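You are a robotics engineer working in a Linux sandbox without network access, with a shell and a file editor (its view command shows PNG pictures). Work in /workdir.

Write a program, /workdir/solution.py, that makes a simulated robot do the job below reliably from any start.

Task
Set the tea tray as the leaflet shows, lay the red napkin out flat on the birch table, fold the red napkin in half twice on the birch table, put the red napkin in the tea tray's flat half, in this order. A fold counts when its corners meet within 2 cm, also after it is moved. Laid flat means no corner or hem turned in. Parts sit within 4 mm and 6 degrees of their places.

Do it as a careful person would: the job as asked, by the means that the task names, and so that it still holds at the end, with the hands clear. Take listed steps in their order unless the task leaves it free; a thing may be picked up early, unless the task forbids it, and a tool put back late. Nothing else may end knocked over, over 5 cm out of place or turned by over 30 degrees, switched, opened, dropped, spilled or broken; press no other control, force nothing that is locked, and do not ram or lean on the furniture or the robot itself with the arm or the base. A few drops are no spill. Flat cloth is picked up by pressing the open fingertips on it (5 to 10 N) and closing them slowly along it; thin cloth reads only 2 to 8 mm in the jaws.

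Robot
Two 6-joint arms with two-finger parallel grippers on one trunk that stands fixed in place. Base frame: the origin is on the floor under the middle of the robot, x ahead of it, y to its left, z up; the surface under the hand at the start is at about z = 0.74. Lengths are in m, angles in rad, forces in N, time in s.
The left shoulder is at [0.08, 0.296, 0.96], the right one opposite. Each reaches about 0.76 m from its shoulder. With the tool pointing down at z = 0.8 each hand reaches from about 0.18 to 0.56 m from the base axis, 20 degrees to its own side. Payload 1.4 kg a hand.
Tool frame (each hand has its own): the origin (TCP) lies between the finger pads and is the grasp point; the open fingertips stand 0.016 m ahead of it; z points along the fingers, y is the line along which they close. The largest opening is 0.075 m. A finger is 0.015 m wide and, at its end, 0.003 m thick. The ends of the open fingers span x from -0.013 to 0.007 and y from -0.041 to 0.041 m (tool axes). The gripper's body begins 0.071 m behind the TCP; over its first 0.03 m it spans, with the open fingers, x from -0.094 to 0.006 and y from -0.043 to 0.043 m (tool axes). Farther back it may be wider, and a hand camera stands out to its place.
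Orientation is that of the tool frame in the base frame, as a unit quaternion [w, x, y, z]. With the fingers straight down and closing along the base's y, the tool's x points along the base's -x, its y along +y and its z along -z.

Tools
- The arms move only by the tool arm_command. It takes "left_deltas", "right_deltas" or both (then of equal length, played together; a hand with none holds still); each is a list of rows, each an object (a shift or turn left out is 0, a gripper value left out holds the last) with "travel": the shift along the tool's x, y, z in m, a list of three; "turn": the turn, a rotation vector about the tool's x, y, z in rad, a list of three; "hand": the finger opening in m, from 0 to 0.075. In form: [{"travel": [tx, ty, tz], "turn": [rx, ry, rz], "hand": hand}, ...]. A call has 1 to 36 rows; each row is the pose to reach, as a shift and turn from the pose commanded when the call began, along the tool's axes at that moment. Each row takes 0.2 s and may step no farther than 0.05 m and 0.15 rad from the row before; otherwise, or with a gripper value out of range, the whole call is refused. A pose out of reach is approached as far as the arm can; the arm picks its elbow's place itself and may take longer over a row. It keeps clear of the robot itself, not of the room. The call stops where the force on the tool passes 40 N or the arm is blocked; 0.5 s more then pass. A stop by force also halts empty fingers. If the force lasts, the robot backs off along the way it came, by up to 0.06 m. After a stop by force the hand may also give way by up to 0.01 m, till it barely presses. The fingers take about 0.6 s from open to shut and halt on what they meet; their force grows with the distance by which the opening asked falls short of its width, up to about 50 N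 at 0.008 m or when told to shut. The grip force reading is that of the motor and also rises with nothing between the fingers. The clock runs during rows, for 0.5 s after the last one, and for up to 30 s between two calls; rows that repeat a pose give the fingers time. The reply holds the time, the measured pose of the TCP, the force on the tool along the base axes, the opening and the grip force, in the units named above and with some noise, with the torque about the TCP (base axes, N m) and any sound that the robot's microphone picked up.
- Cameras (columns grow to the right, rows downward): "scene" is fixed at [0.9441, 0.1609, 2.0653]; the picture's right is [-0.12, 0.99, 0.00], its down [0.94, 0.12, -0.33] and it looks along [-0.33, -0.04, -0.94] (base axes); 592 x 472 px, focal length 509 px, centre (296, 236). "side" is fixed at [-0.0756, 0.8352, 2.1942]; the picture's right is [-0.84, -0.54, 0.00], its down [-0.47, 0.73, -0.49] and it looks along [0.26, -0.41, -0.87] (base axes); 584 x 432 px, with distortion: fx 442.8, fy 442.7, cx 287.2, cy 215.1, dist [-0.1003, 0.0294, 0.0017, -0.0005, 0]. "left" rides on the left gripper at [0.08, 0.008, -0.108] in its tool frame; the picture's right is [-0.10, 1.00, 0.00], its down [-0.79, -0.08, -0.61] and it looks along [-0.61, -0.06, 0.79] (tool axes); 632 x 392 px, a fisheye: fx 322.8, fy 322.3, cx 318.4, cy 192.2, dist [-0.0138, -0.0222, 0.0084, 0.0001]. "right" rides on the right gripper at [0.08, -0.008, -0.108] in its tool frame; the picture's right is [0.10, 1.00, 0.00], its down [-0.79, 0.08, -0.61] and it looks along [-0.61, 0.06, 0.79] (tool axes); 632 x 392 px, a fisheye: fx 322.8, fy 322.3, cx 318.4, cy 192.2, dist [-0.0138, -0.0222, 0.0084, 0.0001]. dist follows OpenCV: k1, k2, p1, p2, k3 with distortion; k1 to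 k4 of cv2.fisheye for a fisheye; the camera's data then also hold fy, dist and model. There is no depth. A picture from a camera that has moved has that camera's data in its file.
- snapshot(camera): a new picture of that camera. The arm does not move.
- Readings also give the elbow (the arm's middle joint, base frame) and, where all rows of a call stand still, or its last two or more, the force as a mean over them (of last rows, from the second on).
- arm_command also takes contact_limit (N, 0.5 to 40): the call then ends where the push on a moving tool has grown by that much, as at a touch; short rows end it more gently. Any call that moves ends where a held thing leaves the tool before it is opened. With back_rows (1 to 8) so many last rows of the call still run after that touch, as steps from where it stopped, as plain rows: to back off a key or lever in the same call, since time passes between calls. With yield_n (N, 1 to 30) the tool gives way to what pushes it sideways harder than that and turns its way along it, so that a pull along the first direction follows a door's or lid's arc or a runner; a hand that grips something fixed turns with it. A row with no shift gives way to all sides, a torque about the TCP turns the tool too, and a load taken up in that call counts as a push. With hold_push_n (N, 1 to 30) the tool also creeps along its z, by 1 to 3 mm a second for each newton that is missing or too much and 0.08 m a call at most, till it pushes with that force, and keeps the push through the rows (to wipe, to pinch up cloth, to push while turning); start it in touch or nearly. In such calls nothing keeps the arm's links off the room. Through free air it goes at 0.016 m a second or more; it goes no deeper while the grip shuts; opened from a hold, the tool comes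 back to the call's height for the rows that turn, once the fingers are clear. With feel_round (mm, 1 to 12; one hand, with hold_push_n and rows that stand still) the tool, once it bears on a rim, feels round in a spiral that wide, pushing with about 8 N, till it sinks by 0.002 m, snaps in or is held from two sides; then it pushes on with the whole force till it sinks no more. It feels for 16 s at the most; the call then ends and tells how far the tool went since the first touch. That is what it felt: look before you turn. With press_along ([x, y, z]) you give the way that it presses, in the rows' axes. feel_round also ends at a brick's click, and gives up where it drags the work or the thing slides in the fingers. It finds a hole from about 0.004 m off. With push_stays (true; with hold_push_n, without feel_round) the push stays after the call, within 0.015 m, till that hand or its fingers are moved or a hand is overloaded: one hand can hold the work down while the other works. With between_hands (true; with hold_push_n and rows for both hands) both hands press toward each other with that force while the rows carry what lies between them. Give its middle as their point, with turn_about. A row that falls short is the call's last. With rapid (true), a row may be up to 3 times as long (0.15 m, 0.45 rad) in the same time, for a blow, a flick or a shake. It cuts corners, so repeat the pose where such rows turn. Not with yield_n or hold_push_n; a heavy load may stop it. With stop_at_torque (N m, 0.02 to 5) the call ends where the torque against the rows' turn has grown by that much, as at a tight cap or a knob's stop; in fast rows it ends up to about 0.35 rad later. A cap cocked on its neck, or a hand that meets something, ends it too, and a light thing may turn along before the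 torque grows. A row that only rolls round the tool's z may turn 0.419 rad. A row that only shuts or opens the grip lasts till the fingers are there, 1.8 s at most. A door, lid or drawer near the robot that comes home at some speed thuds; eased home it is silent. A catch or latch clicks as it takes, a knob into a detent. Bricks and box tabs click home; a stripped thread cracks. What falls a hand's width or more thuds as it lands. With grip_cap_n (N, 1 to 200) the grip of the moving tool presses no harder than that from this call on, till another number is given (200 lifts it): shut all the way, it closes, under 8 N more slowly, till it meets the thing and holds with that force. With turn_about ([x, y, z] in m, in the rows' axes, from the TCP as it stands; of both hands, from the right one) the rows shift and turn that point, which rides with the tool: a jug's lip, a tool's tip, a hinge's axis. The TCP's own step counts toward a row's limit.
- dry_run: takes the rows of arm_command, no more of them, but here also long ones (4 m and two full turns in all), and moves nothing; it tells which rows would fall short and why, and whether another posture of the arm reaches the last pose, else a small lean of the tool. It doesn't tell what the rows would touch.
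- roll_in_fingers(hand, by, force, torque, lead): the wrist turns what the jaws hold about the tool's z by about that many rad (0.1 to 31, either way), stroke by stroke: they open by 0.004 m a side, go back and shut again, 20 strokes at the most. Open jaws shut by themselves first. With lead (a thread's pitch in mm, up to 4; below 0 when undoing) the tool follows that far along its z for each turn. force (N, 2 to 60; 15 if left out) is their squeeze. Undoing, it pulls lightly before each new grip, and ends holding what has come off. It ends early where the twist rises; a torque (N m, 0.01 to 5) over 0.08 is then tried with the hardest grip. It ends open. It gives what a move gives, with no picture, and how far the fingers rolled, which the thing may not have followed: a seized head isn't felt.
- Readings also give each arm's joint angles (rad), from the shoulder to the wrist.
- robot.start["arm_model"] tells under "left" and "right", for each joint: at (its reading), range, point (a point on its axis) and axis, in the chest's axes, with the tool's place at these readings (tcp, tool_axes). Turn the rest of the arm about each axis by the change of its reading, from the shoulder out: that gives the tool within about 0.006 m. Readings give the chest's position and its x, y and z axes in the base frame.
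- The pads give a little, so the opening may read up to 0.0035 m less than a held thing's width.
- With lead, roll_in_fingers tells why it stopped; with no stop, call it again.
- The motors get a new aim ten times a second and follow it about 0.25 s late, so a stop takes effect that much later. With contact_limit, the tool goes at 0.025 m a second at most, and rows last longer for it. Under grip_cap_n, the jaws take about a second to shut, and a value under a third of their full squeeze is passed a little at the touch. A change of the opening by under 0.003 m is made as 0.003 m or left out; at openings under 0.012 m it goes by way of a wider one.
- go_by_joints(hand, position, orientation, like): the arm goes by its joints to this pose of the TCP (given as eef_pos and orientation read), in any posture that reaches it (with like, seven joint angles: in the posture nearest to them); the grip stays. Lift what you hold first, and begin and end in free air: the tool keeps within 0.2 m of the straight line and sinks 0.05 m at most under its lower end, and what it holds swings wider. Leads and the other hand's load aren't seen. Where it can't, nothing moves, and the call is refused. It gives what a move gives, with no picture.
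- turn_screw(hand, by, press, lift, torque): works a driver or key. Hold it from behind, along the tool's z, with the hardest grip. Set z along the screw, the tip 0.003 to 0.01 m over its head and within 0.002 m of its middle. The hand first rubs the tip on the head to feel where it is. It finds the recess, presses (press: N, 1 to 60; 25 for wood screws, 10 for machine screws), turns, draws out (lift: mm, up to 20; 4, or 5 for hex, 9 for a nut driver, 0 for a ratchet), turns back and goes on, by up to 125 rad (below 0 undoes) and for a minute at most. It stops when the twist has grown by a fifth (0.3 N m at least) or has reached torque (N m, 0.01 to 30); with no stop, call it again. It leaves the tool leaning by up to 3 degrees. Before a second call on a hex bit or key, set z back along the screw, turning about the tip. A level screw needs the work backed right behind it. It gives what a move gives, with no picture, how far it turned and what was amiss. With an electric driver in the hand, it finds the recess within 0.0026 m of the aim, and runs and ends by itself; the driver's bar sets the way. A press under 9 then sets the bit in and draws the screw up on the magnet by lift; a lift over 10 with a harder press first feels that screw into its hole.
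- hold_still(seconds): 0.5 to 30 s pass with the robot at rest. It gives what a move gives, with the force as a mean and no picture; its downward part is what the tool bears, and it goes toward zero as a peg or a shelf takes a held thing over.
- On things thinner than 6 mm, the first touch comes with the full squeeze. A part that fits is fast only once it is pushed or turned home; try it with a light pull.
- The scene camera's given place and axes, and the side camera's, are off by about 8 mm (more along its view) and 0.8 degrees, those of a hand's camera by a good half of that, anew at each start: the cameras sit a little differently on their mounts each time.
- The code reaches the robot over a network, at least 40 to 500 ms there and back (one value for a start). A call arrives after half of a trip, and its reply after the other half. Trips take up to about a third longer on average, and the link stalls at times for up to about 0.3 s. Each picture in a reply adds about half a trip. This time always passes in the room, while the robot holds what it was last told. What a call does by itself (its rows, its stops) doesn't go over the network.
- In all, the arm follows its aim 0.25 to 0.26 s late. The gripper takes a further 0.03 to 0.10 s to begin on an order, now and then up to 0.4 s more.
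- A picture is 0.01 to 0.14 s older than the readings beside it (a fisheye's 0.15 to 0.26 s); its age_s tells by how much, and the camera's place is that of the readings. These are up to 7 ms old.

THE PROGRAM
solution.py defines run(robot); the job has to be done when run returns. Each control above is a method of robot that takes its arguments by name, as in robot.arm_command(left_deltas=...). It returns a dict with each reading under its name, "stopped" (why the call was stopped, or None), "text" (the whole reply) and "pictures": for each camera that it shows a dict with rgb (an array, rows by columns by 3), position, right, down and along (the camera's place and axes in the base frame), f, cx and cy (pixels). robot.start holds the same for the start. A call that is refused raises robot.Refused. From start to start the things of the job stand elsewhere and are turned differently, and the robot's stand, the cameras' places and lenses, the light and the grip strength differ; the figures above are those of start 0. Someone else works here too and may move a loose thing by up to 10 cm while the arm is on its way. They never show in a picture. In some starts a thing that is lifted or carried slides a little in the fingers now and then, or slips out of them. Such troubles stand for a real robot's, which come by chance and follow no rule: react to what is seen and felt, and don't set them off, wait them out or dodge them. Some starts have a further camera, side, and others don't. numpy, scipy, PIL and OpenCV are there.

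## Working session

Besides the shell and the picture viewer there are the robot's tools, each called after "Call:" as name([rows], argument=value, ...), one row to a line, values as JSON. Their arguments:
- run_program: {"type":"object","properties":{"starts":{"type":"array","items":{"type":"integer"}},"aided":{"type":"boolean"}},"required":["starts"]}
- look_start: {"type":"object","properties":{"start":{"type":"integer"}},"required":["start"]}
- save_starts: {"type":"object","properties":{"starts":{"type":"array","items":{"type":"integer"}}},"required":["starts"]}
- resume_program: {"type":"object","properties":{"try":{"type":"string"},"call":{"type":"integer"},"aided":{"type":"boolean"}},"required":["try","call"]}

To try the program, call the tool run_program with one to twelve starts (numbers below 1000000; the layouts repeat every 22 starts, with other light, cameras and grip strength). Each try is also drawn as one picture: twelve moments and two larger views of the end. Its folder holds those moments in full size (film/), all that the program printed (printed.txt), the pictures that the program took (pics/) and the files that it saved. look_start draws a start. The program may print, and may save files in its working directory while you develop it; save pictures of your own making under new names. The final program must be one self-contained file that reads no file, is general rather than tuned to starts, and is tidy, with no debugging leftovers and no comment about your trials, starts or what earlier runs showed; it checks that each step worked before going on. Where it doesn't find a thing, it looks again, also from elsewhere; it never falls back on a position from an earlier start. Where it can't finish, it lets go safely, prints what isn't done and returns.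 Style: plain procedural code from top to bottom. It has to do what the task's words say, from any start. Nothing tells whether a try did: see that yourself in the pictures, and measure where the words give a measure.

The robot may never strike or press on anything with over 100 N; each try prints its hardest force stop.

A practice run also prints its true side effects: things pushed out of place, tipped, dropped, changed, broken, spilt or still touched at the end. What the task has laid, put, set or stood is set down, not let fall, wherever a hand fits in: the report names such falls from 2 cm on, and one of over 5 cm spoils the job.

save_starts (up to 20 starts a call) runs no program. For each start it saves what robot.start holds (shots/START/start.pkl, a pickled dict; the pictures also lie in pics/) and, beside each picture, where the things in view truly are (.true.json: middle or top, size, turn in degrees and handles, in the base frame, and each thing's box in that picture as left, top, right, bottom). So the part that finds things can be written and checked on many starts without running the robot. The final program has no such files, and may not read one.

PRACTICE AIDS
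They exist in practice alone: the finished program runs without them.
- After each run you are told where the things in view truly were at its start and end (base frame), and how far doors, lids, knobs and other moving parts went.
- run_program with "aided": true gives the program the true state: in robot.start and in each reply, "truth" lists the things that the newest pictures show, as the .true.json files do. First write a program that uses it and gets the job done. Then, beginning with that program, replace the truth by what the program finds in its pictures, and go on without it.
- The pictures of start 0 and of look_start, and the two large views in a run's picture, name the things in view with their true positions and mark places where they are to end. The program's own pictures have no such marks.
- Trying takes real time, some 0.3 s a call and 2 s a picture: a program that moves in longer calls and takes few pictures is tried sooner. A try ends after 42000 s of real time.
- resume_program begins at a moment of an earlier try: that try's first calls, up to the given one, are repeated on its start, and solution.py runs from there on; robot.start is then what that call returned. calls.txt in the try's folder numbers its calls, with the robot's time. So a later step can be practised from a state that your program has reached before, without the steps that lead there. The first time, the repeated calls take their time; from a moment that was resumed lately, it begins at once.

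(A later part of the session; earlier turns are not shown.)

View /workdir/v/a.png

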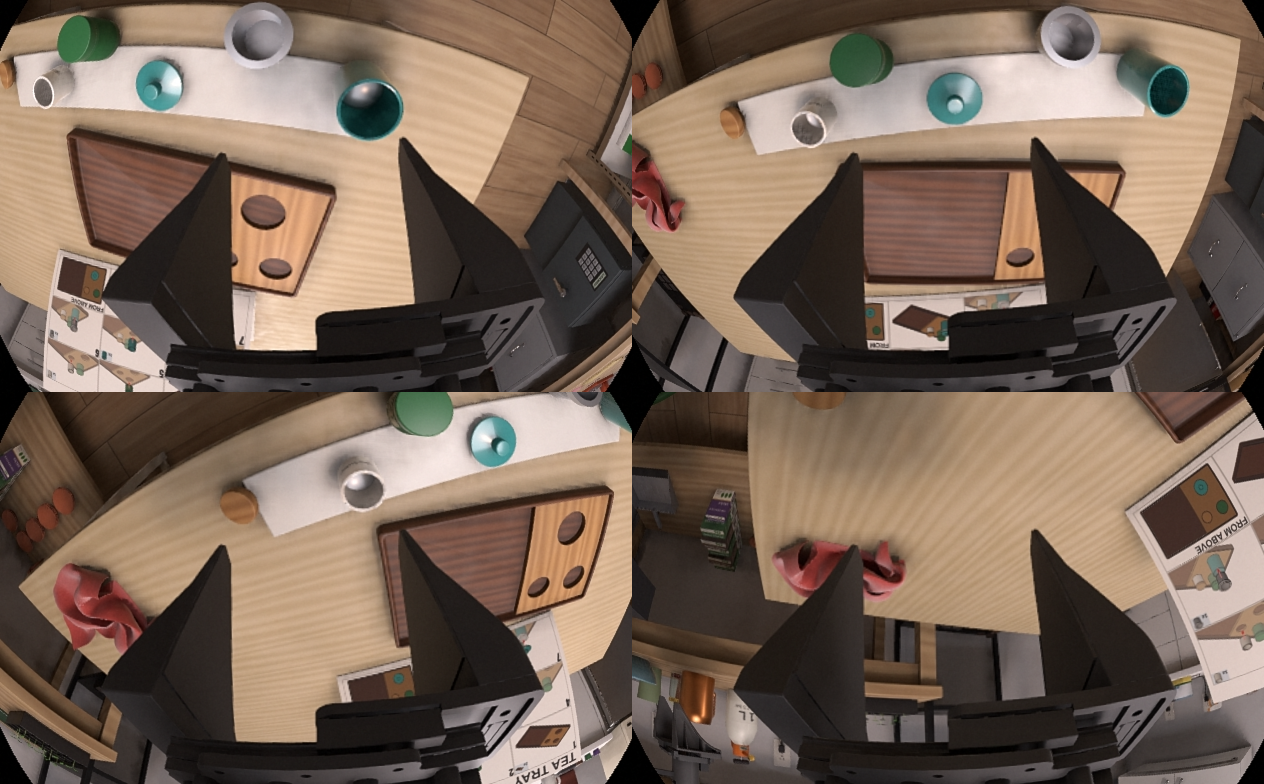

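```bash
cd /workdir && wc -l src/*.py && cat src/d_parts.py
```

```text
   282 src/a_base.py
   272 src/b_vision.py
   250 src/c_room.py
   591 src/d_parts.py
   155 src/e_cloth.py
   394 src/f_hands.py
   236 src/g_lay.py
   288 src/h_fold.py
   122 src/z_run.py
  2590 total


# ---------------------------------------------------------------- seeing the parts
# A part is a stack of drums (radius, foot, top) on its own z axis. "bore" is the radius of its opening; "grip" is
# the radius by which it is held and how low the fingertips may go; "step" is the colour step at its silhouette;
# "tint" is its colour beside the table's, with the leeway.

GREEN, TEAL = (-0.55, -0.12, 0.45, 0.24), (-0.8, 0.2, 0.55, 0.2)
BAMBOO, WHITE = (0.17, -0.18, 0.13, 0.17), (-0.1, 0.2, 0.11, 0.16)
PARTS = {
    "mint tea tin": {"drums": [(0.0244, 0.0005, 0.06)], "grip": (0.0244, 0.028), "tint": GREEN},
    "sugar pot": {"drums": [(0.021, 0.0015, 0.044)], "bore": 0.018, "grip": (0.021, 0.02), "tint": WHITE},
    "sugar pot lid": {"drums": [(0.0165, 0.0015, 0.008), (0.0215, 0.008, 0.018)], "grip": (0.0215, 0.008),
                      "tint": BAMBOO, "on": "sugar pot", "sinks": 0.0075},
    "tea cup": {"drums": [(0.028, 0.002, 0.072)], "bore": 0.025, "grip": (0.028, 0.036), "tint": TEAL},
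    "tea infuser": {"drums": [(0.0235, 0.0015, 0.042), (0.029, 0.042, 0.054)], "bore": 0.022, "grip": (0.029, 0.042),
                    "tint": WHITE, "on": "tea cup", "sinks": 0.043},
    "cup lid": {"drums": [(0.0212, 0.0015, 0.007), (0.029, 0.007, 0.0115), (0.009, 0.019, 0.03)], "grip": (0.009, 0.019),
                "tint": TEAL, "on": "tea infuser", "sinks": 0.007},
}
PLAINEST_FIRST = ("mint tea tin", "tea cup", "cup lid", "sugar pot lid", "tea infuser", "sugar pot")


def height(name):
    return PARTS[name]["drums"][-1][2]


def widest(name):
    """Radius and top of a part's widest drum."""
    radius, _, top = max(PARTS[name]["drums"])
    return radius, top


def part_outline(name, frame, eye):
    """A part's rims and sides, for the part at pose `frame`; some of them lie behind the part itself."""
    part, edges = PARTS[name], []
    x, y, _ = apply(inverse(frame), eye)
    for radius, foot, top in part["drums"]:
        count = 16 if radius < 0.01 else 40
        edges += [ring(UP * top, radius, ANY, count), ring(UP * foot, radius, ANY, count)]
        for side in (-1, 1):
            angle = np.arctan2(y, x) + side * np.arccos(min(1.0, radius / (np.hypot(x, y) + 1e-9)))
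            outward = np.array([np.cos(angle), np.sin(angle), 0])
            edges.append(edge(radius * outward + UP * (foot + 0.002), radius * outward + UP * (top - 0.002), outward,
                              ANY, int((top - foot) / 0.003) + 1))
    if "bore" in part:
        edges.append(ring(UP * height(name), part["bore"], BRIGHTER))
    return placed(frame, np.vstack(edges))


def drums_of(frames):
    return [(frame,) + drum for name, frame in frames.items() for drum in PARTS[name]["drums"]]


def insert_drums(tray):
    """The tray's insert, as far as it hides what stands in its recesses."""
    return [(on_table(tray) @ pose((x, y, 0)), radius + 0.003, 0, TRAY_INSERT) for x, y, radius in RECESSES.values()]


def at_each(frames, points):
    """The same points of a thing, for each of many poses of it."""
    return points @ frames[:, :3, :3].swapaxes(1, 2) + frames[:, None, :3, 3]


def resting_poses(w, name, spots):
    """The poses in which a part can rest with its foot over these spots: upright, or leaning off the board."""
    board, foot = on_table(w["places"]["board"]), PARTS[name]["drums"][0][0] - 0.0015
    spots = np.c_[spots, np.full(len(spots), TABLE_Z)]
    local = apply(inverse(board), spots)[:, :2]
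    beyond = np.abs(local) - BOARD
    inside = beyond.max(1) <= 0
    outward = np.where(inside[:, None], beyond == beyond.max(1, keepdims=True), np.maximum(beyond, 0))
    off = np.where(inside, beyond.max(1), np.linalg.norm(outward, axis=1))
    downhill = np.cross(UP, unit(outward * np.sign(local)) @ board[:3, :2].T)
    lean = np.arctan(BOARD_TOP / np.maximum(off + 0.95 * foot, 0.01))
    tray = apply(inverse(on_table(w["places"]["tray"])), spots)[:, :2]
    level = np.where(np.all(np.abs(tray) < TRAY, 1), np.where(tray[:, 1] > INSERT_EDGE, TRAY_INSERT, TRAY_FLOOR),
                     np.where(off < 0.003, BOARD_TOP, 0))
    frames = np.tile(np.eye(4), (2, len(spots), 1, 1))
    frames[1, :, :3, :3] = Rotation.from_rotvec(downhill * lean[:, None]).as_matrix()
    frames[:, :, :3, 3] = spots + np.array([level, foot * np.sin(lean)])[:, :, None] * UP
    return frames[np.array([(off < 0.003) | (off > foot - 0.003), (off > -0.01) & (off < foot + 0.002)])]


def tint_share(w, view, name, frames):
    """For each pose of a part: how much of its picture has its colour, and how much of it shows."""
    radius, top = widest(name)
    foot = max(PARTS[name]["drums"])[1]
    body = np.vstack([0.75 * radius * spokes(6) + UP * z for z in (top, 0.5 * (foot + top), 0.8 * foot + 0.2 * top)])
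    pixels = project(view, at_each(frames, body))
    tint, shows = PARTS[name]["tint"], sample(view["free"], pixels)
    gaps = (sample(tints(w, view), pixels) - tint[:2]) / tint[2:]
    return np.mean(shows / (1 + np.sum(gaps ** 2, -1) ** 3), 1), shows.mean(1)


def outline_scores(view, name, frames, drums):
    """For each pose of a part: how well its outline fits a picture."""
    eye, scores = view["pose"][:3, 3], np.zeros(len(frames))
    rays = frames[:, :3, 3] - eye
    groups = np.unique(np.round(np.c_[unit(rays) / 0.15, frames[:, :2, 2] / 0.1]), axis=0, return_inverse=True)[1].ravel()
    maps = edge_maps(view, 3.5)
    for group in range(groups.max() + 1):
        members = np.flatnonzero(groups == group)
        middle = frames[members[len(members) // 2]]
        outline = part_outline(name, middle, eye)
        outline = outline[~hidden(outline[:, :3], eye, drums + drums_of({name: middle}))]
        normals = in_picture(view, view["pose"], outline)[1]
        ways = np.round(np.arctan2(normals[:, 1], normals[:, 0]) * 12 / np.pi).astype(int) % 12
        pixels = np.round(project(view, at_each(frames[members], apply(inverse(middle), outline[:, :3])))).astype(int)
        pixels = np.clip(pixels, 0, np.array(maps.shape[:0:-1]) - 1)
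        scores[members] = maps[ways, pixels[..., 1], pixels[..., 0]].sum(1)
    return scores


def nudged(frame, x):
    return frame @ small_motion(np.r_[x, 0])


def other_drums(w, name):
    return drums_of({other: frame for other, frame in w["parts"].items() if other != name}) + insert_drums(w["places"]["tray"])


def fit_part(w, name, views, start, sigma):
    """Refine a part's pose; also tells how well it fits (0 to 1)."""
    drums = other_drums(w, name)

    def model_for(view):
        def model(x):
            frame = nudged(start, x)
            return view["pose"], part_outline(name, frame, view["pose"][:3, 3]), drums + drums_of({name: frame})
        return view, range(5), model

    x, _, found = fit(np.zeros(5), np.array(sigma), [model_for(view) for view in views], (4, 3, 2, 2))
    return nudged(start, x), agreement(found)[0]


def best_pose(w, name, views, frames, sigma=None, expected=None):
    """The pose near one of `frames` in which a part best fits the pictures, and how well it does (0 to 1)."""
    share, shows = np.sum([tint_share(w, view, name, frames) for view in views], 0)
    share = share / np.maximum(shows, 0.4 * len(views))
    frames, share, best = frames[share > 0.25], share[share > 0.25], (0.0, None, 0.0)
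    if not len(frames):
        return best[1:]
    views, drums = [view for view in views if view["name"] in HANDS], other_drums(w, name)
    scores = np.sqrt(np.minimum(share, 0.5)) * sum(outline_scores(view, name, frames, drums) for view in views)
    if expected is not None:
        ends = np.array([(0, 0, 0), UP * height(name)])
        scores *= 1 - np.minimum(np.linalg.norm(at_each(frames, ends) - apply(expected, ends), axis=2).max(1) * 25, 0.12)
    plainest = scores.max()
    while scores.max() > max(0.6 * plainest, 0):
        start = frames[scores.argmax()]
        tilt = (3 if start[2, 2] < np.cos(4 * DEG) else 0.6) * DEG
        frame, fits = fit_part(w, name, views, start, sigma or (0.003, 0.003, 0.0015, tilt, tilt))
        best = max(best, (fits * scores.max(), frame, fits), key=lambda entry: entry[0])
        like = np.linalg.norm(frames[:, :3, 3] - start[:3, 3], axis=1) < 0.006
        scores[like & (frames[:, :3, 2] @ start[:3, 2] > np.cos(5 * DEG))] = 0
        plainest *= 1.08
    return best[1:]


def free_poses(w, name, spots):
    """The resting poses of a part over these spots that no other part is in the way of."""
    frames = resting_poses(w, name, spots)
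    for other, frame in w["parts"].items():
        if other != name:
            gaps = np.linalg.norm(frames[:, :2, 3] - frame[:2, 3], axis=1)
            frames = frames[gaps > 0.8 * (widest(name)[0] + widest(other)[0])]
    return frames


def find_parts(w, views):
    """Find the parts that aren't set yet. Returns the names of those that weren't found."""
    spots = grid((0.22, 0.003), (0.45, 0.003), (0, 1)) + (-0.18, 0.15, 0)
    spots = apply(on_table(w["places"]["table"]), spots)[:, :2]
    w["parts"] = {name: w["parts"][name] for name in w["set"]}
    for name in PLAINEST_FIRST:
        if name not in w["set"]:
            frame, share = best_pose(w, name, views, free_poses(w, name, spots))
            if share > 0.35:
                w["parts"][name] = frame
    return [name for name in PARTS if name not in w["parts"]]


def move_tray(w, place):
    """Note a new place of the tray, and of the parts that are set in it."""
    motion = on_table(place) @ inverse(on_table(w["places"]["tray"]))
    w["parts"].update({name: motion @ w["parts"][name] for name in w["set"]})
    w["places"]["tray"] = place


def fit_room(w, view, start, marks):
    """Fit to a picture a hand camera's own motion (6), the tray's (3) and that of the part set last (2).

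    `marks` are further outlines that lie on the table.
    """
    hand, tray = view["name"], on_table(w["places"]["tray"])
    tip = inverse(w["mounts"][hand] @ small_motion(w["errors"][hand][15:]))

    def model_for(names):
        def model(x):
            camera, places = view["pose"] @ small_motion(x[:6]), dict(w["places"], tray=w["places"]["tray"] + x[6:9])
            frames = dict(w["parts"])
            frames.update({name: shifted(frames[name], np.r_[x[9:], 0]) for name in w["set"][-1:]})
            frames.update({name: on_table(places["tray"]) @ inverse(tray) @ frames[name] for name in w["set"]})
            outlines = [part_outline(name, frames[name], camera[:3, 3]) for name in w["set"]] if "tray" in names else marks
            if hand in w["held"]:
                frames[w["held"][hand][0]] = camera @ tip @ w["held"][hand][1]
            drums = [(frame, radius + 0.002 * (name not in w["set"]), foot, top)
                     for name, frame in frames.items() for radius, foot, top in PARTS[name]["drums"]]
            drums += [drum for name, drum in zip(RECESSES, insert_drums(places["tray"])) if name in w["set"]]
            return camera, np.vstack([room_outline(places, camera, names)] + outlines), drums
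        return view, range(11), model

    sigma = np.r_[[0.003] * 3, [0.008] * 3, 0.001, 0.001, 0.005, 0.0005, 0.0005]
    x, _, found = fit(np.r_[start[:3, 3], rotvec(start[:3, :3]), np.zeros(5)], sigma,
                      [model_for(["tray"]), model_for(["table", "board"])], (12, 9, 7, 5, 3, 2, 2), np.zeros(11))
    return x, found


def look(w, hand, *marks):
    """A picture of a hand's camera; the furniture in it corrects the hand's pose and the tray's place."""
    remember(w)  #DBG
    view = take(w, hand)
    starts = [np.eye(4), inverse(view["pose"]) @ w["local"][hand] @ view["pose"]]
    x, found = max((fit_room(w, view, start, list(marks)) for start in starts), key=lambda result: agreement(result[1])[1])
    if found[0][0].sum() > 80 and agreement(found[:1])[0] < 0.4:
        place, share = search_tray(view, w["places"]["tray"])
        print("  tray moved?", place, w["places"]["tray"], share)  #DBG
        if share > 0.5:
            move_tray(w, place)
            x, found = fit_room(w, view, starts[0], list(marks))
    print("  look", len(w["robot"].log) - 1, np.round([agreement([one]) for one in found], 2).ravel(), np.round(x * 1000, 1))  #DBG
    if agreement(found)[0] > 0.35:
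        w["local"][hand] = view["pose"] @ small_motion(x[:6]) @ inverse(view["pose"])
        move_tray(w, w["places"]["tray"] + x[6:9])
        w["parts"].update({name: shifted(w["parts"][name], np.r_[x[9:], 0]) for name in w["set"][-1:]})
    return dict(view, pose=w["local"][hand] @ view["pose"])


def search_tray(view, around):
    """Look for a tray that has been moved; also tells how well the place found fits."""
    place = search_furniture(view, "tray", around, ((0.11, 0.005), (0.11, 0.005), (20 * DEG, 2 * DEG)), 4.0)
    place = search_furniture(view, "tray", place, ((0.006, 0.0015), (0.006, 0.0015), (2 * DEG, 0.5 * DEG)), 1.5)
    return fit_furniture(view, "tray", place)


def near_poses(frame, shifts):
    frames = np.tile(frame, (len(shifts), 1, 1))
    frames[:, :3, 3] += shifts
    return frames


def see_loose(w, view, name, within):
    """Find a loose part again near its last place. True if it is there."""
    shifts = grid((within, 0.0012), (within, 0.0012), (0, 1))
    frames = np.vstack([free_poses(w, name, w["parts"][name][:2, 3] + shifts[:, :2]), near_poses(w["parts"][name], shifts)])
    frame, share = best_pose(w, name, [view], frames, expected=w["parts"][name])
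    if share > 0.35:
        w["parts"][name] = frame
        print("    loose", np.round(apply(frame, UP * height(name) / 2), 4), round(np.arccos(frame[2, 2]) / DEG, 1), round(share, 2), truth(w, name))  #DBG
    return share > 0.35


def see_held(w, view):
    """Find how the part in a hand sits between its fingers; the farther a pose is from the last, the better it has to fit."""
    hand = view["name"]
    name, held = w["held"][hand]
    tip = hand_pose(w, hand)
    if PARTS[name]["grip"][0] == widest(name)[0]:
        view = dict(view, free=free_area(w, view, fingers=False))
    short = height(name) - PARTS[name]["grip"][1] < 0.02
    shifts = grid((0.009, 0.0012), (0.001, 0.001), (0.009, 0.0012)) @ tip[:3, :3].T
    turns = grid((6 * DEG * short, 6 * DEG), (21 * DEG, 1.5 * DEG), (0, 1))
    frames = np.vstack([near_poses(tip @ pose(UP * 0.01, rot(turn)) @ pose(UP * -0.01) @ held, shifts) for turn in turns])
    sigma = (0.002, 0.0007, 0.002, (2 if short else 0.5) * DEG, 3 * DEG)
    fits = [fit_part(w, name, [view], tip @ held, (0.0005, 0.0005, 0.0005, 0.2 * DEG, 0.4 * DEG)),
            fit_part(w, name, [view], tip @ held, (0.0015, 0.001, 0.0015, 2 * DEG, 2 * DEG)),
            best_pose(w, name, [view], frames, sigma, tip @ held)]
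    shares = np.array([share for _, share in fits])
    w["parts"][name] = fits[np.argmax(np.maximum(shares, (0.25, 0, 0)) - (0, 0.1, 0.24))][0]
< truncated lines 292-300 >
...name]["on"], PARTS[name]["sinks"]
    return pose(apply(w["parts"][below], UP * (height(below) - sinks))), sinks


def see_seated(w, view, name):
    """Find a part that was let go at its place. True if it sits there; if it is perched, its pose is noted."""
    goal, _ = goal_of(w, name)
    middle, tilts = pose(UP * height(name) / 2), grid((20 * DEG, 4 * DEG), (20 * DEG, 4 * DEG))
    shifts = grid((0.006, 0.0015), (0.006, 0.0015), (0.006, 0.002)) + 0.004 * UP
    frames = np.vstack([near_poses(nudged(goal @ middle, np.r_[0, 0, 0, tilt]) @ inverse(middle), shifts)
                        for tilt in tilts[np.linalg.norm(tilts, axis=1) < 21 * DEG]])
    frame, share = best_pose(w, name, [view], frames, expected=goal)
    if share < 0.3:
        del w["parts"][name]
        return False
    off = (frame @ middle - goal @ middle)[:3, 3]
    print("    seated?", np.round(off * 1000, 1), round(np.arccos(frame[2, 2]) / DEG, 1), round(share, 2), truth(w, name))  #DBG
    seated = np.linalg.norm(off[:2]) < 0.004 and off[2] < 0.0035 and frame[2, 2] > np.cos(6.5 * DEG)
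    w["parts"][name] = goal if seated else frame
    return seated


# ---------------------------------------------------------------- planning grasps

PLATE = (0.178, 0.8, 0.895)                # the robot's own plate: front, underside, top
TRAVEL_Z = 0.89


def hand_points(width):
    """Points on the fingers, the gripper's body, its camera and the wrist, in the tool frame."""
    camera = box_corners((0.074, 0.102), (-0.023, 0.023), (-0.104, -0.132))
    stalk = box_corners((0.0, 0.08), (-0.012, 0.012), (-0.11, -0.13))
    wrist = box_corners((-0.08, -0.005), (-0.035, 0.035), (-0.1, -0.2))
    shares = np.linspace(0, 0.5, 3)[:, None, None, None]
    points = np.vstack([(solid[:, None] * shares + solid[None] * (1 - shares)).reshape(-1, 3)
                        for solid in hand_solids(width) + [camera, stalk, wrist]])
    return np.unique(points.round(4), axis=0)


HAND_POINTS = np.vstack([box_corners((0.102,), (-0.023, 0.023), (-0.104, -0.132)), (0.05, 0, -0.12),
                         box_corners((-0.094, 0.008), (-0.05, 0.05), (-0.062, -0.1)),
                         box_corners((0,), (-0.035, 0.035), (0, -0.03))])


def clearance(w, points, but=()):
    """How far a set of points, or each of many sets, keeps from the table and from what stands on it."""
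    tray, board = (apply(inverse(on_table(w["places"][name])), points) for name in ("tray", "board"))
    gaps = [tray[..., 2],
            np.maximum(np.max(np.abs(board[..., :2]) - BOARD, -1), board[..., 2] - BOARD_TOP),
            np.maximum(np.max(np.abs(tray[..., :2]) - TRAY, -1), tray[..., 2] - TRAY_RIM)]
    for name, frame in w["parts"].items():
        if name not in but:
            x, y, z = np.moveaxis(apply(inverse(frame), points), -1, 0)
            gaps.append(np.maximum(np.hypot(x, y) - widest(name)[0], z - height(name)))
    return np.min(gaps, (0, -1))


def plate_clearance(points):
    x, _, z = np.moveaxis(points, -1, 0)
    return np.max([x - PLATE[0], PLATE[1] - z, z - PLATE[2]], 0).min(-1) - 0.005


def facing(frame, azimuth):
    """A round part's pose, turned about its own axis so that its x axis points toward `azimuth`."""
    side = unit(np.cross(frame[:3, 2], (np.cos(azimuth), np.sin(azimuth), 0)))
    return pose(frame[:3, 3], np.c_[np.cross(side, frame[:3, 2]), side, frame[:3, 2]])


def grip_of(name, lean):
    """The tool's pose in a part's frame when it holds the part at this lean."""
    axes = tool(0, lean)
    on_axis = np.array([0.0005 + 0.003 * np.clip(lean / (35 * DEG), -1, 1), 0, TIP - 0.004 * abs(np.sin(lean))])
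    lowest = max((x - on_axis[0]) * np.sin(lean) for x in (-0.006, 0.007)) + (TIP - on_axis[2]) * np.cos(lean)
    return pose(UP * (PARTS[name]["grip"][1] + lowest) - axes @ on_axis, axes)


def wide_for(name):
    return min(OPEN, 2 * PARTS[name]["grip"][0] + 0.02)


def rise_for(name):
    """How far the hand goes up from a part for its fingers to be well clear of it."""
    return height(name) - PARTS[name]["grip"][1] + 0.02


def best_azimuth(w, hand, name, frame, grip, rise, but):
    """The side from which to hold a part at `frame`, and a mark for it: below 0 it can't be done."""
    radial = np.arctan2(*(frame[:3, 3] - w["arms"][hand]["base"])[1::-1])
    points, best = hand_points(wide_for(name)), (-np.inf, 0.0)
    for turn in np.array([0, 15, -15, 30, -30, 45, -45, 60, -60, 75, -75, 90, -90]) * DEG:
        targets = [facing(frame, radial + turn) @ pose(UP * up) @ grip for up in (0, rise)]
        room = min(joint_room(w, hand, target) for target in targets)
        swept = np.vstack([apply(target, points) for target in targets])
        gap = min(clearance(w, swept, but), plate_clearance(swept))
        mark = min(1.0, room / 0.15, (gap - 0.002) / 0.009) - 0.12 * abs(turn)
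        best = max(best, (mark, radial + turn))
        if best[0] >= 1 - 0.12 * abs(turn):
            break
    return best


def stack_of(name):
    """A part and those that it comes to lie on."""
    return [name] + (stack_of(PARTS[name]["on"]) if "on" in PARTS[name] else [])


def plan_move(w, hand, name):
    """The lean and azimuth with which a part is best taken: so that it can be set in its place, if that can be."""
    plans, (goal, depth) = [], goal_of(w, name)
    for lean in np.arange(-40, 56, 5) * DEG:
        grip = grip_of(name, lean)
        taking, azimuth = best_azimuth(w, hand, name, w["parts"][name], grip, rise_for(name), [name])
        setting = best_azimuth(w, hand, name, goal, grip, depth + 0.02, stack_of(name))[0] if lean >= 0 else -1
        mark = taking + 0.5 * min(setting, 0.7) * (setting > 0.15) + 0.1 * setting * (setting > 0.7)
        plans.append((mark - 0.2 * abs(lean - 15 * DEG), lean, azimuth, taking, setting))
    print("  plan", name, np.round(max(plans)[3:], 2), np.round(np.array(max(plans)[1:3]) / DEG))  #DBG
    return max(plans)[1:3]


def low_route(w, hand, target):
    """Poses that carry the held part to the tool pose `target`: round or over the others, and no higher than needed."""
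    name, held = w["held"][hand]
    body = np.vstack([radius * spokes(12) + UP * z for radius, foot, top in PARTS[name]["drums"] for z in (foot, top)])
    points, here, routes = np.vstack([hand_points(opening(w, hand)), apply(held, body)]), aim(w, hand), []
    for *detour, early in grid((0.08, 0.08), (0.08, 0.08), (0, 1), (1, 1)):
        route = [pose(between(here, target, share)[:3, 3] + np.sin(share * np.pi) * np.array(detour),
                      between(here, target, share + early * share * (1 - share))[:3, :3]) for share in np.linspace(0, 1, 21)]
        levels = np.full(len(route), min(here[2, 3], target[2, 3]))
        for index, step in enumerate(route):
            while clearance(w, apply(step, points) + UP * (levels[index] - step[2, 3]), [name]) < 0.012:
                levels[index] += 0.006
        levels = np.max([np.pad(levels, 1)[first:first + len(route)] for first in range(3)], 0)
        levels = np.maximum(levels, np.linspace(here[2, 3], target[2, 3], len(route)))
        route = [shifted(step, UP * (level - step[2, 3])) for step, level in zip(route, levels)]
        room = min(min(joint_room(w, hand, step), 10 * plate_clearance(apply(step, points))) for step in route[2:-2:2])
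        cost = np.mean(levels) + 0.08 * np.linalg.norm(detour) + 0.002 * abs(early) + 2 * max(0, 0.05 - room)
        routes.append((cost, route + [target]))
    return min(routes, key=lambda entry: entry[0])[1]


# ---------------------------------------------------------------- setting the tray

def high_route(w, hand, target, level=TRAVEL_Z):
    """Poses that lead up over all that stands on the table, across by the joints, and down to a pose."""
    arm, corners = w["arms"][hand], [shifted(end, UP * max(0, level - end[2, 3])) for end in (aim(w, hand), target)]
    for index, corner in enumerate(corners):
        drawn_back = [corner @ pose((0, 0, -back)) for back in np.arange(0, 0.1, 0.01)]
        corners[index] = max(drawn_back, key=lambda end: min(0.05, joint_room(w, hand, end)))
    first, last = (np.clip(solve_joints(arm, as_read(w, hand, end)), *(arm["range"] + (0.08, -0.08)).T) for end in corners)
    across = [best_correction(w, hand, q) @ forward(arm, q)[0] for q in np.linspace(first, last, 7)]
    raised = [[shifted(step, share * UP * max(0, level - 0.02 - step[2, 3])) for share in (1, 0.7, 0.4, 0)] for step in across]
    return [max(steps, key=lambda step: min(0.02, joint_room(w, hand, step))) for steps in raised] + [target]


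def travel(w, hand, target, **options):
    """Go to a pose by the high route, and come to rest. True if the hand has got there."""
    done = any(move(w, hand, *high_route(w, hand, target), **options) for _ in range(3))
    come_to_rest(w)
    return done


def holds(w, hand):
    return abs(opening(w, hand) + 0.001 - 2 * PARTS[w["held"][hand][0]]["grip"][0]) < 0.005


def let_go(w, hand):
    """Open the fingers and draw the hand up from the part that it held."""
    name, _ = w["held"].pop(hand)
    set_grip(w, hand, wide_for(name))
    move(w, hand, shifted(aim(w, hand), UP * rise_for(name)), speed=0.08)
    come_to_rest(w)


def pick(w, hand, name):
    """Take a loose part and lift it a little. True if it is in the hand."""
    def above(gap):
        return facing(w["parts"][name], azimuth) @ pose(UP * gap) @ grip_of(name, lean)

    lean, azimuth = plan_move(w, hand, name)
    if not (travel(w, hand, above(rise_for(name) + 0.015), grip=OPEN) and see_loose(w, look(w, hand), name, 0.02)):
        return False
    lean, azimuth = plan_move(w, hand, name)
    come_down(w, hand, above(rise_for(name) - 0.004), grip=wide_for(name))
    for gap in (0.009, 0):
        if not (see_loose(w, look(w, hand), name, 0.01) and sink_to(w, hand, above(gap), contact_limit=15)):
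            move(w, hand, above(rise_for(name)), speed=0.08)
            return False
    set_grip(w, hand, 0, grip_cap_n=30)
    w["held"][hand] = name, inverse(grip_of(name, lean))
    print("  gripped", opening(w, hand), truth(w, name))  #DBG
    if holds(w, hand):
        move(w, hand, shifted(hand_pose(w, hand), 0.02 * UP), speed=0.06)
        come_to_rest(w)
    if not holds(w, hand):
        let_go(w, hand)
        return False
    see_held(w, look(w, hand))
    return True


def put_aside(w, hand):
    """Stand the held part on a free spot of the drying board, from where it can be taken anew."""
    name, held = w["held"][hand]
    spots = apply(on_table(w["places"]["board"]), grid((0.01, 0.01), (BOARD[1] - 0.03, 0.02), (0, 1)) + UP * BOARD_TOP)
    choices = []
    for spot in spots:
        gap = clearance(w, spot + (widest(name)[0] + 0.015) * spokes(16) + 0.015 * UP, [name])
        if gap > 0:
            mark, azimuth = best_azimuth(w, hand, name, pose(spot), inverse(held), rise_for(name), [name])
            distance = np.linalg.norm(spot - w["parts"][name][:3, 3])
            choices.append((mark + 20 * gap - distance, facing(pose(spot), azimuth)))
    frame = max(choices, key=lambda choice: choice[0])[1]
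    print("  aside", np.round(max(c[0] for c in choices), 2), np.round(frame[:3, 3], 3))  #DBG
    move(w, hand, *low_route(w, hand, shifted(frame, 0.02 * UP) @ inverse(held)), speed=0.12)
    come_to_rest(w)
    see_held(w, look(w, hand))
    sink_to(w, hand, shifted(frame, 0.009 * UP) @ inverse(w["held"][hand][1]), contact_limit=10)
    move(w, hand, shifted(frame, -0.002 * UP) @ inverse(w["held"][hand][1]), speed=0.02, contact_limit=6)
    let_go(w, hand)
    w["parts"][name] = frame


def seat(w, hand, azimuth):
    """Line the held part up over its place and lower it in. True if it has gone all the way down."""
    name = w["held"][hand][0]

    def offset():
        see_held(w, look(w, hand))
        print("  over", np.round((w["parts"][name][:3, 3] - goal_of(w, name)[0][:3, 3]) * 1000, 1), round(np.arccos(w["parts"][name][2, 2]) / DEG, 1), truth(w, name))  #DBG
        return w["parts"][name][:3, 3] - goal_of(w, name)[0][:3, 3]

    off = offset()
    for gap, leeway in ((0.012, 0), (0.005, 0.001), (0.005, 0.001), (0.005, 0.0014), (0.005, 0.002)):
        goal, depth = goal_of(w, name)
        target = shifted(facing(goal, azimuth), UP * (depth + gap)) @ inverse(w["held"][hand][1])
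        come_down(w, hand, target)
        if not holds(w, hand) or hand_pose(w, hand)[2, 3] > target[2, 3] + 0.007:
            return False
        off = offset()
        if np.linalg.norm(off[:2]) < leeway:
            break
    for level in (depth - 0.006, -0.002)[int(depth < 0.015):]:
        move(w, hand, shifted(aim(w, hand), UP * (level - off[2])), speed=0.02, contact_limit=10)
        come_to_rest(w)
        off = offset()
        if not holds(w, hand) or off[2] > max(level, 0) + 0.0035:
            return False
    return True


def place(w, hand):
    """Set the held part in its place, or back on the board if it can't be done with this grip. True if it is set."""
    name, (goal, depth) = w["held"][hand][0], goal_of(w, w["held"][hand][0])
    for _ in range(3):
        held = w["held"][hand][1]
        mark, azimuth = best_azimuth(w, hand, name, goal, inverse(held), depth + 0.02, stack_of(name))
        if mark < 0.05 or abs(held[1, 2]) > np.sin(5 * DEG) or held[0, 2] > np.sin(12 * DEG):
            break
        move(w, hand, *low_route(w, hand, shifted(facing(goal, azimuth), UP * (depth + 0.026)) @ inverse(held)), speed=0.12)
        come_to_rest(w)
        if holds(w, hand) and seat(w, hand, azimuth):
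            let_go(w, hand)
            return see_seated(w, look(w, hand), name)
        if not holds(w, hand):
            break
        rise = max(0.035, goal[2, 3] + depth + 0.03 - w["parts"][name][2, 3])
        move(w, hand, shifted(aim(w, hand), UP * rise), speed=0.06)
    if holds(w, hand):
        put_aside(w, hand)
    else:
        let_go(w, hand)
        del w["parts"][name]
    return False


def survey(w):
    """Look over the board and the tray, and find the loose parts anew."""
    park(w, ["left"])
    views, targets = [take(w, w["fixed"][0])], calibration_poses(w)["left"]
    for target in targets[:3] + targets[4:6]:
        travel(w, "left", target)
        views.append(look(w, "left"))
    find_parts(w, views)


def set_tray(w, views):
    """Set the parts in the leaflet's order."""
    find_parts(w, views)
    for name in PARTS:
        for _ in range(6):
            print("==", name, w["reading"]["t"])  #DBG
            if name not in w["parts"]:
                survey(w)
            if name not in w["parts"]:
                continue
            if not pick(w, "left", name):
                del w["parts"][name]
            elif place(w, "left"):
                w["set"].append(name)
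                print("  SET", truth(w, name))  #DBG
                break
        else:
            raise RuntimeError("the " + name + " could not be set in its place")
```

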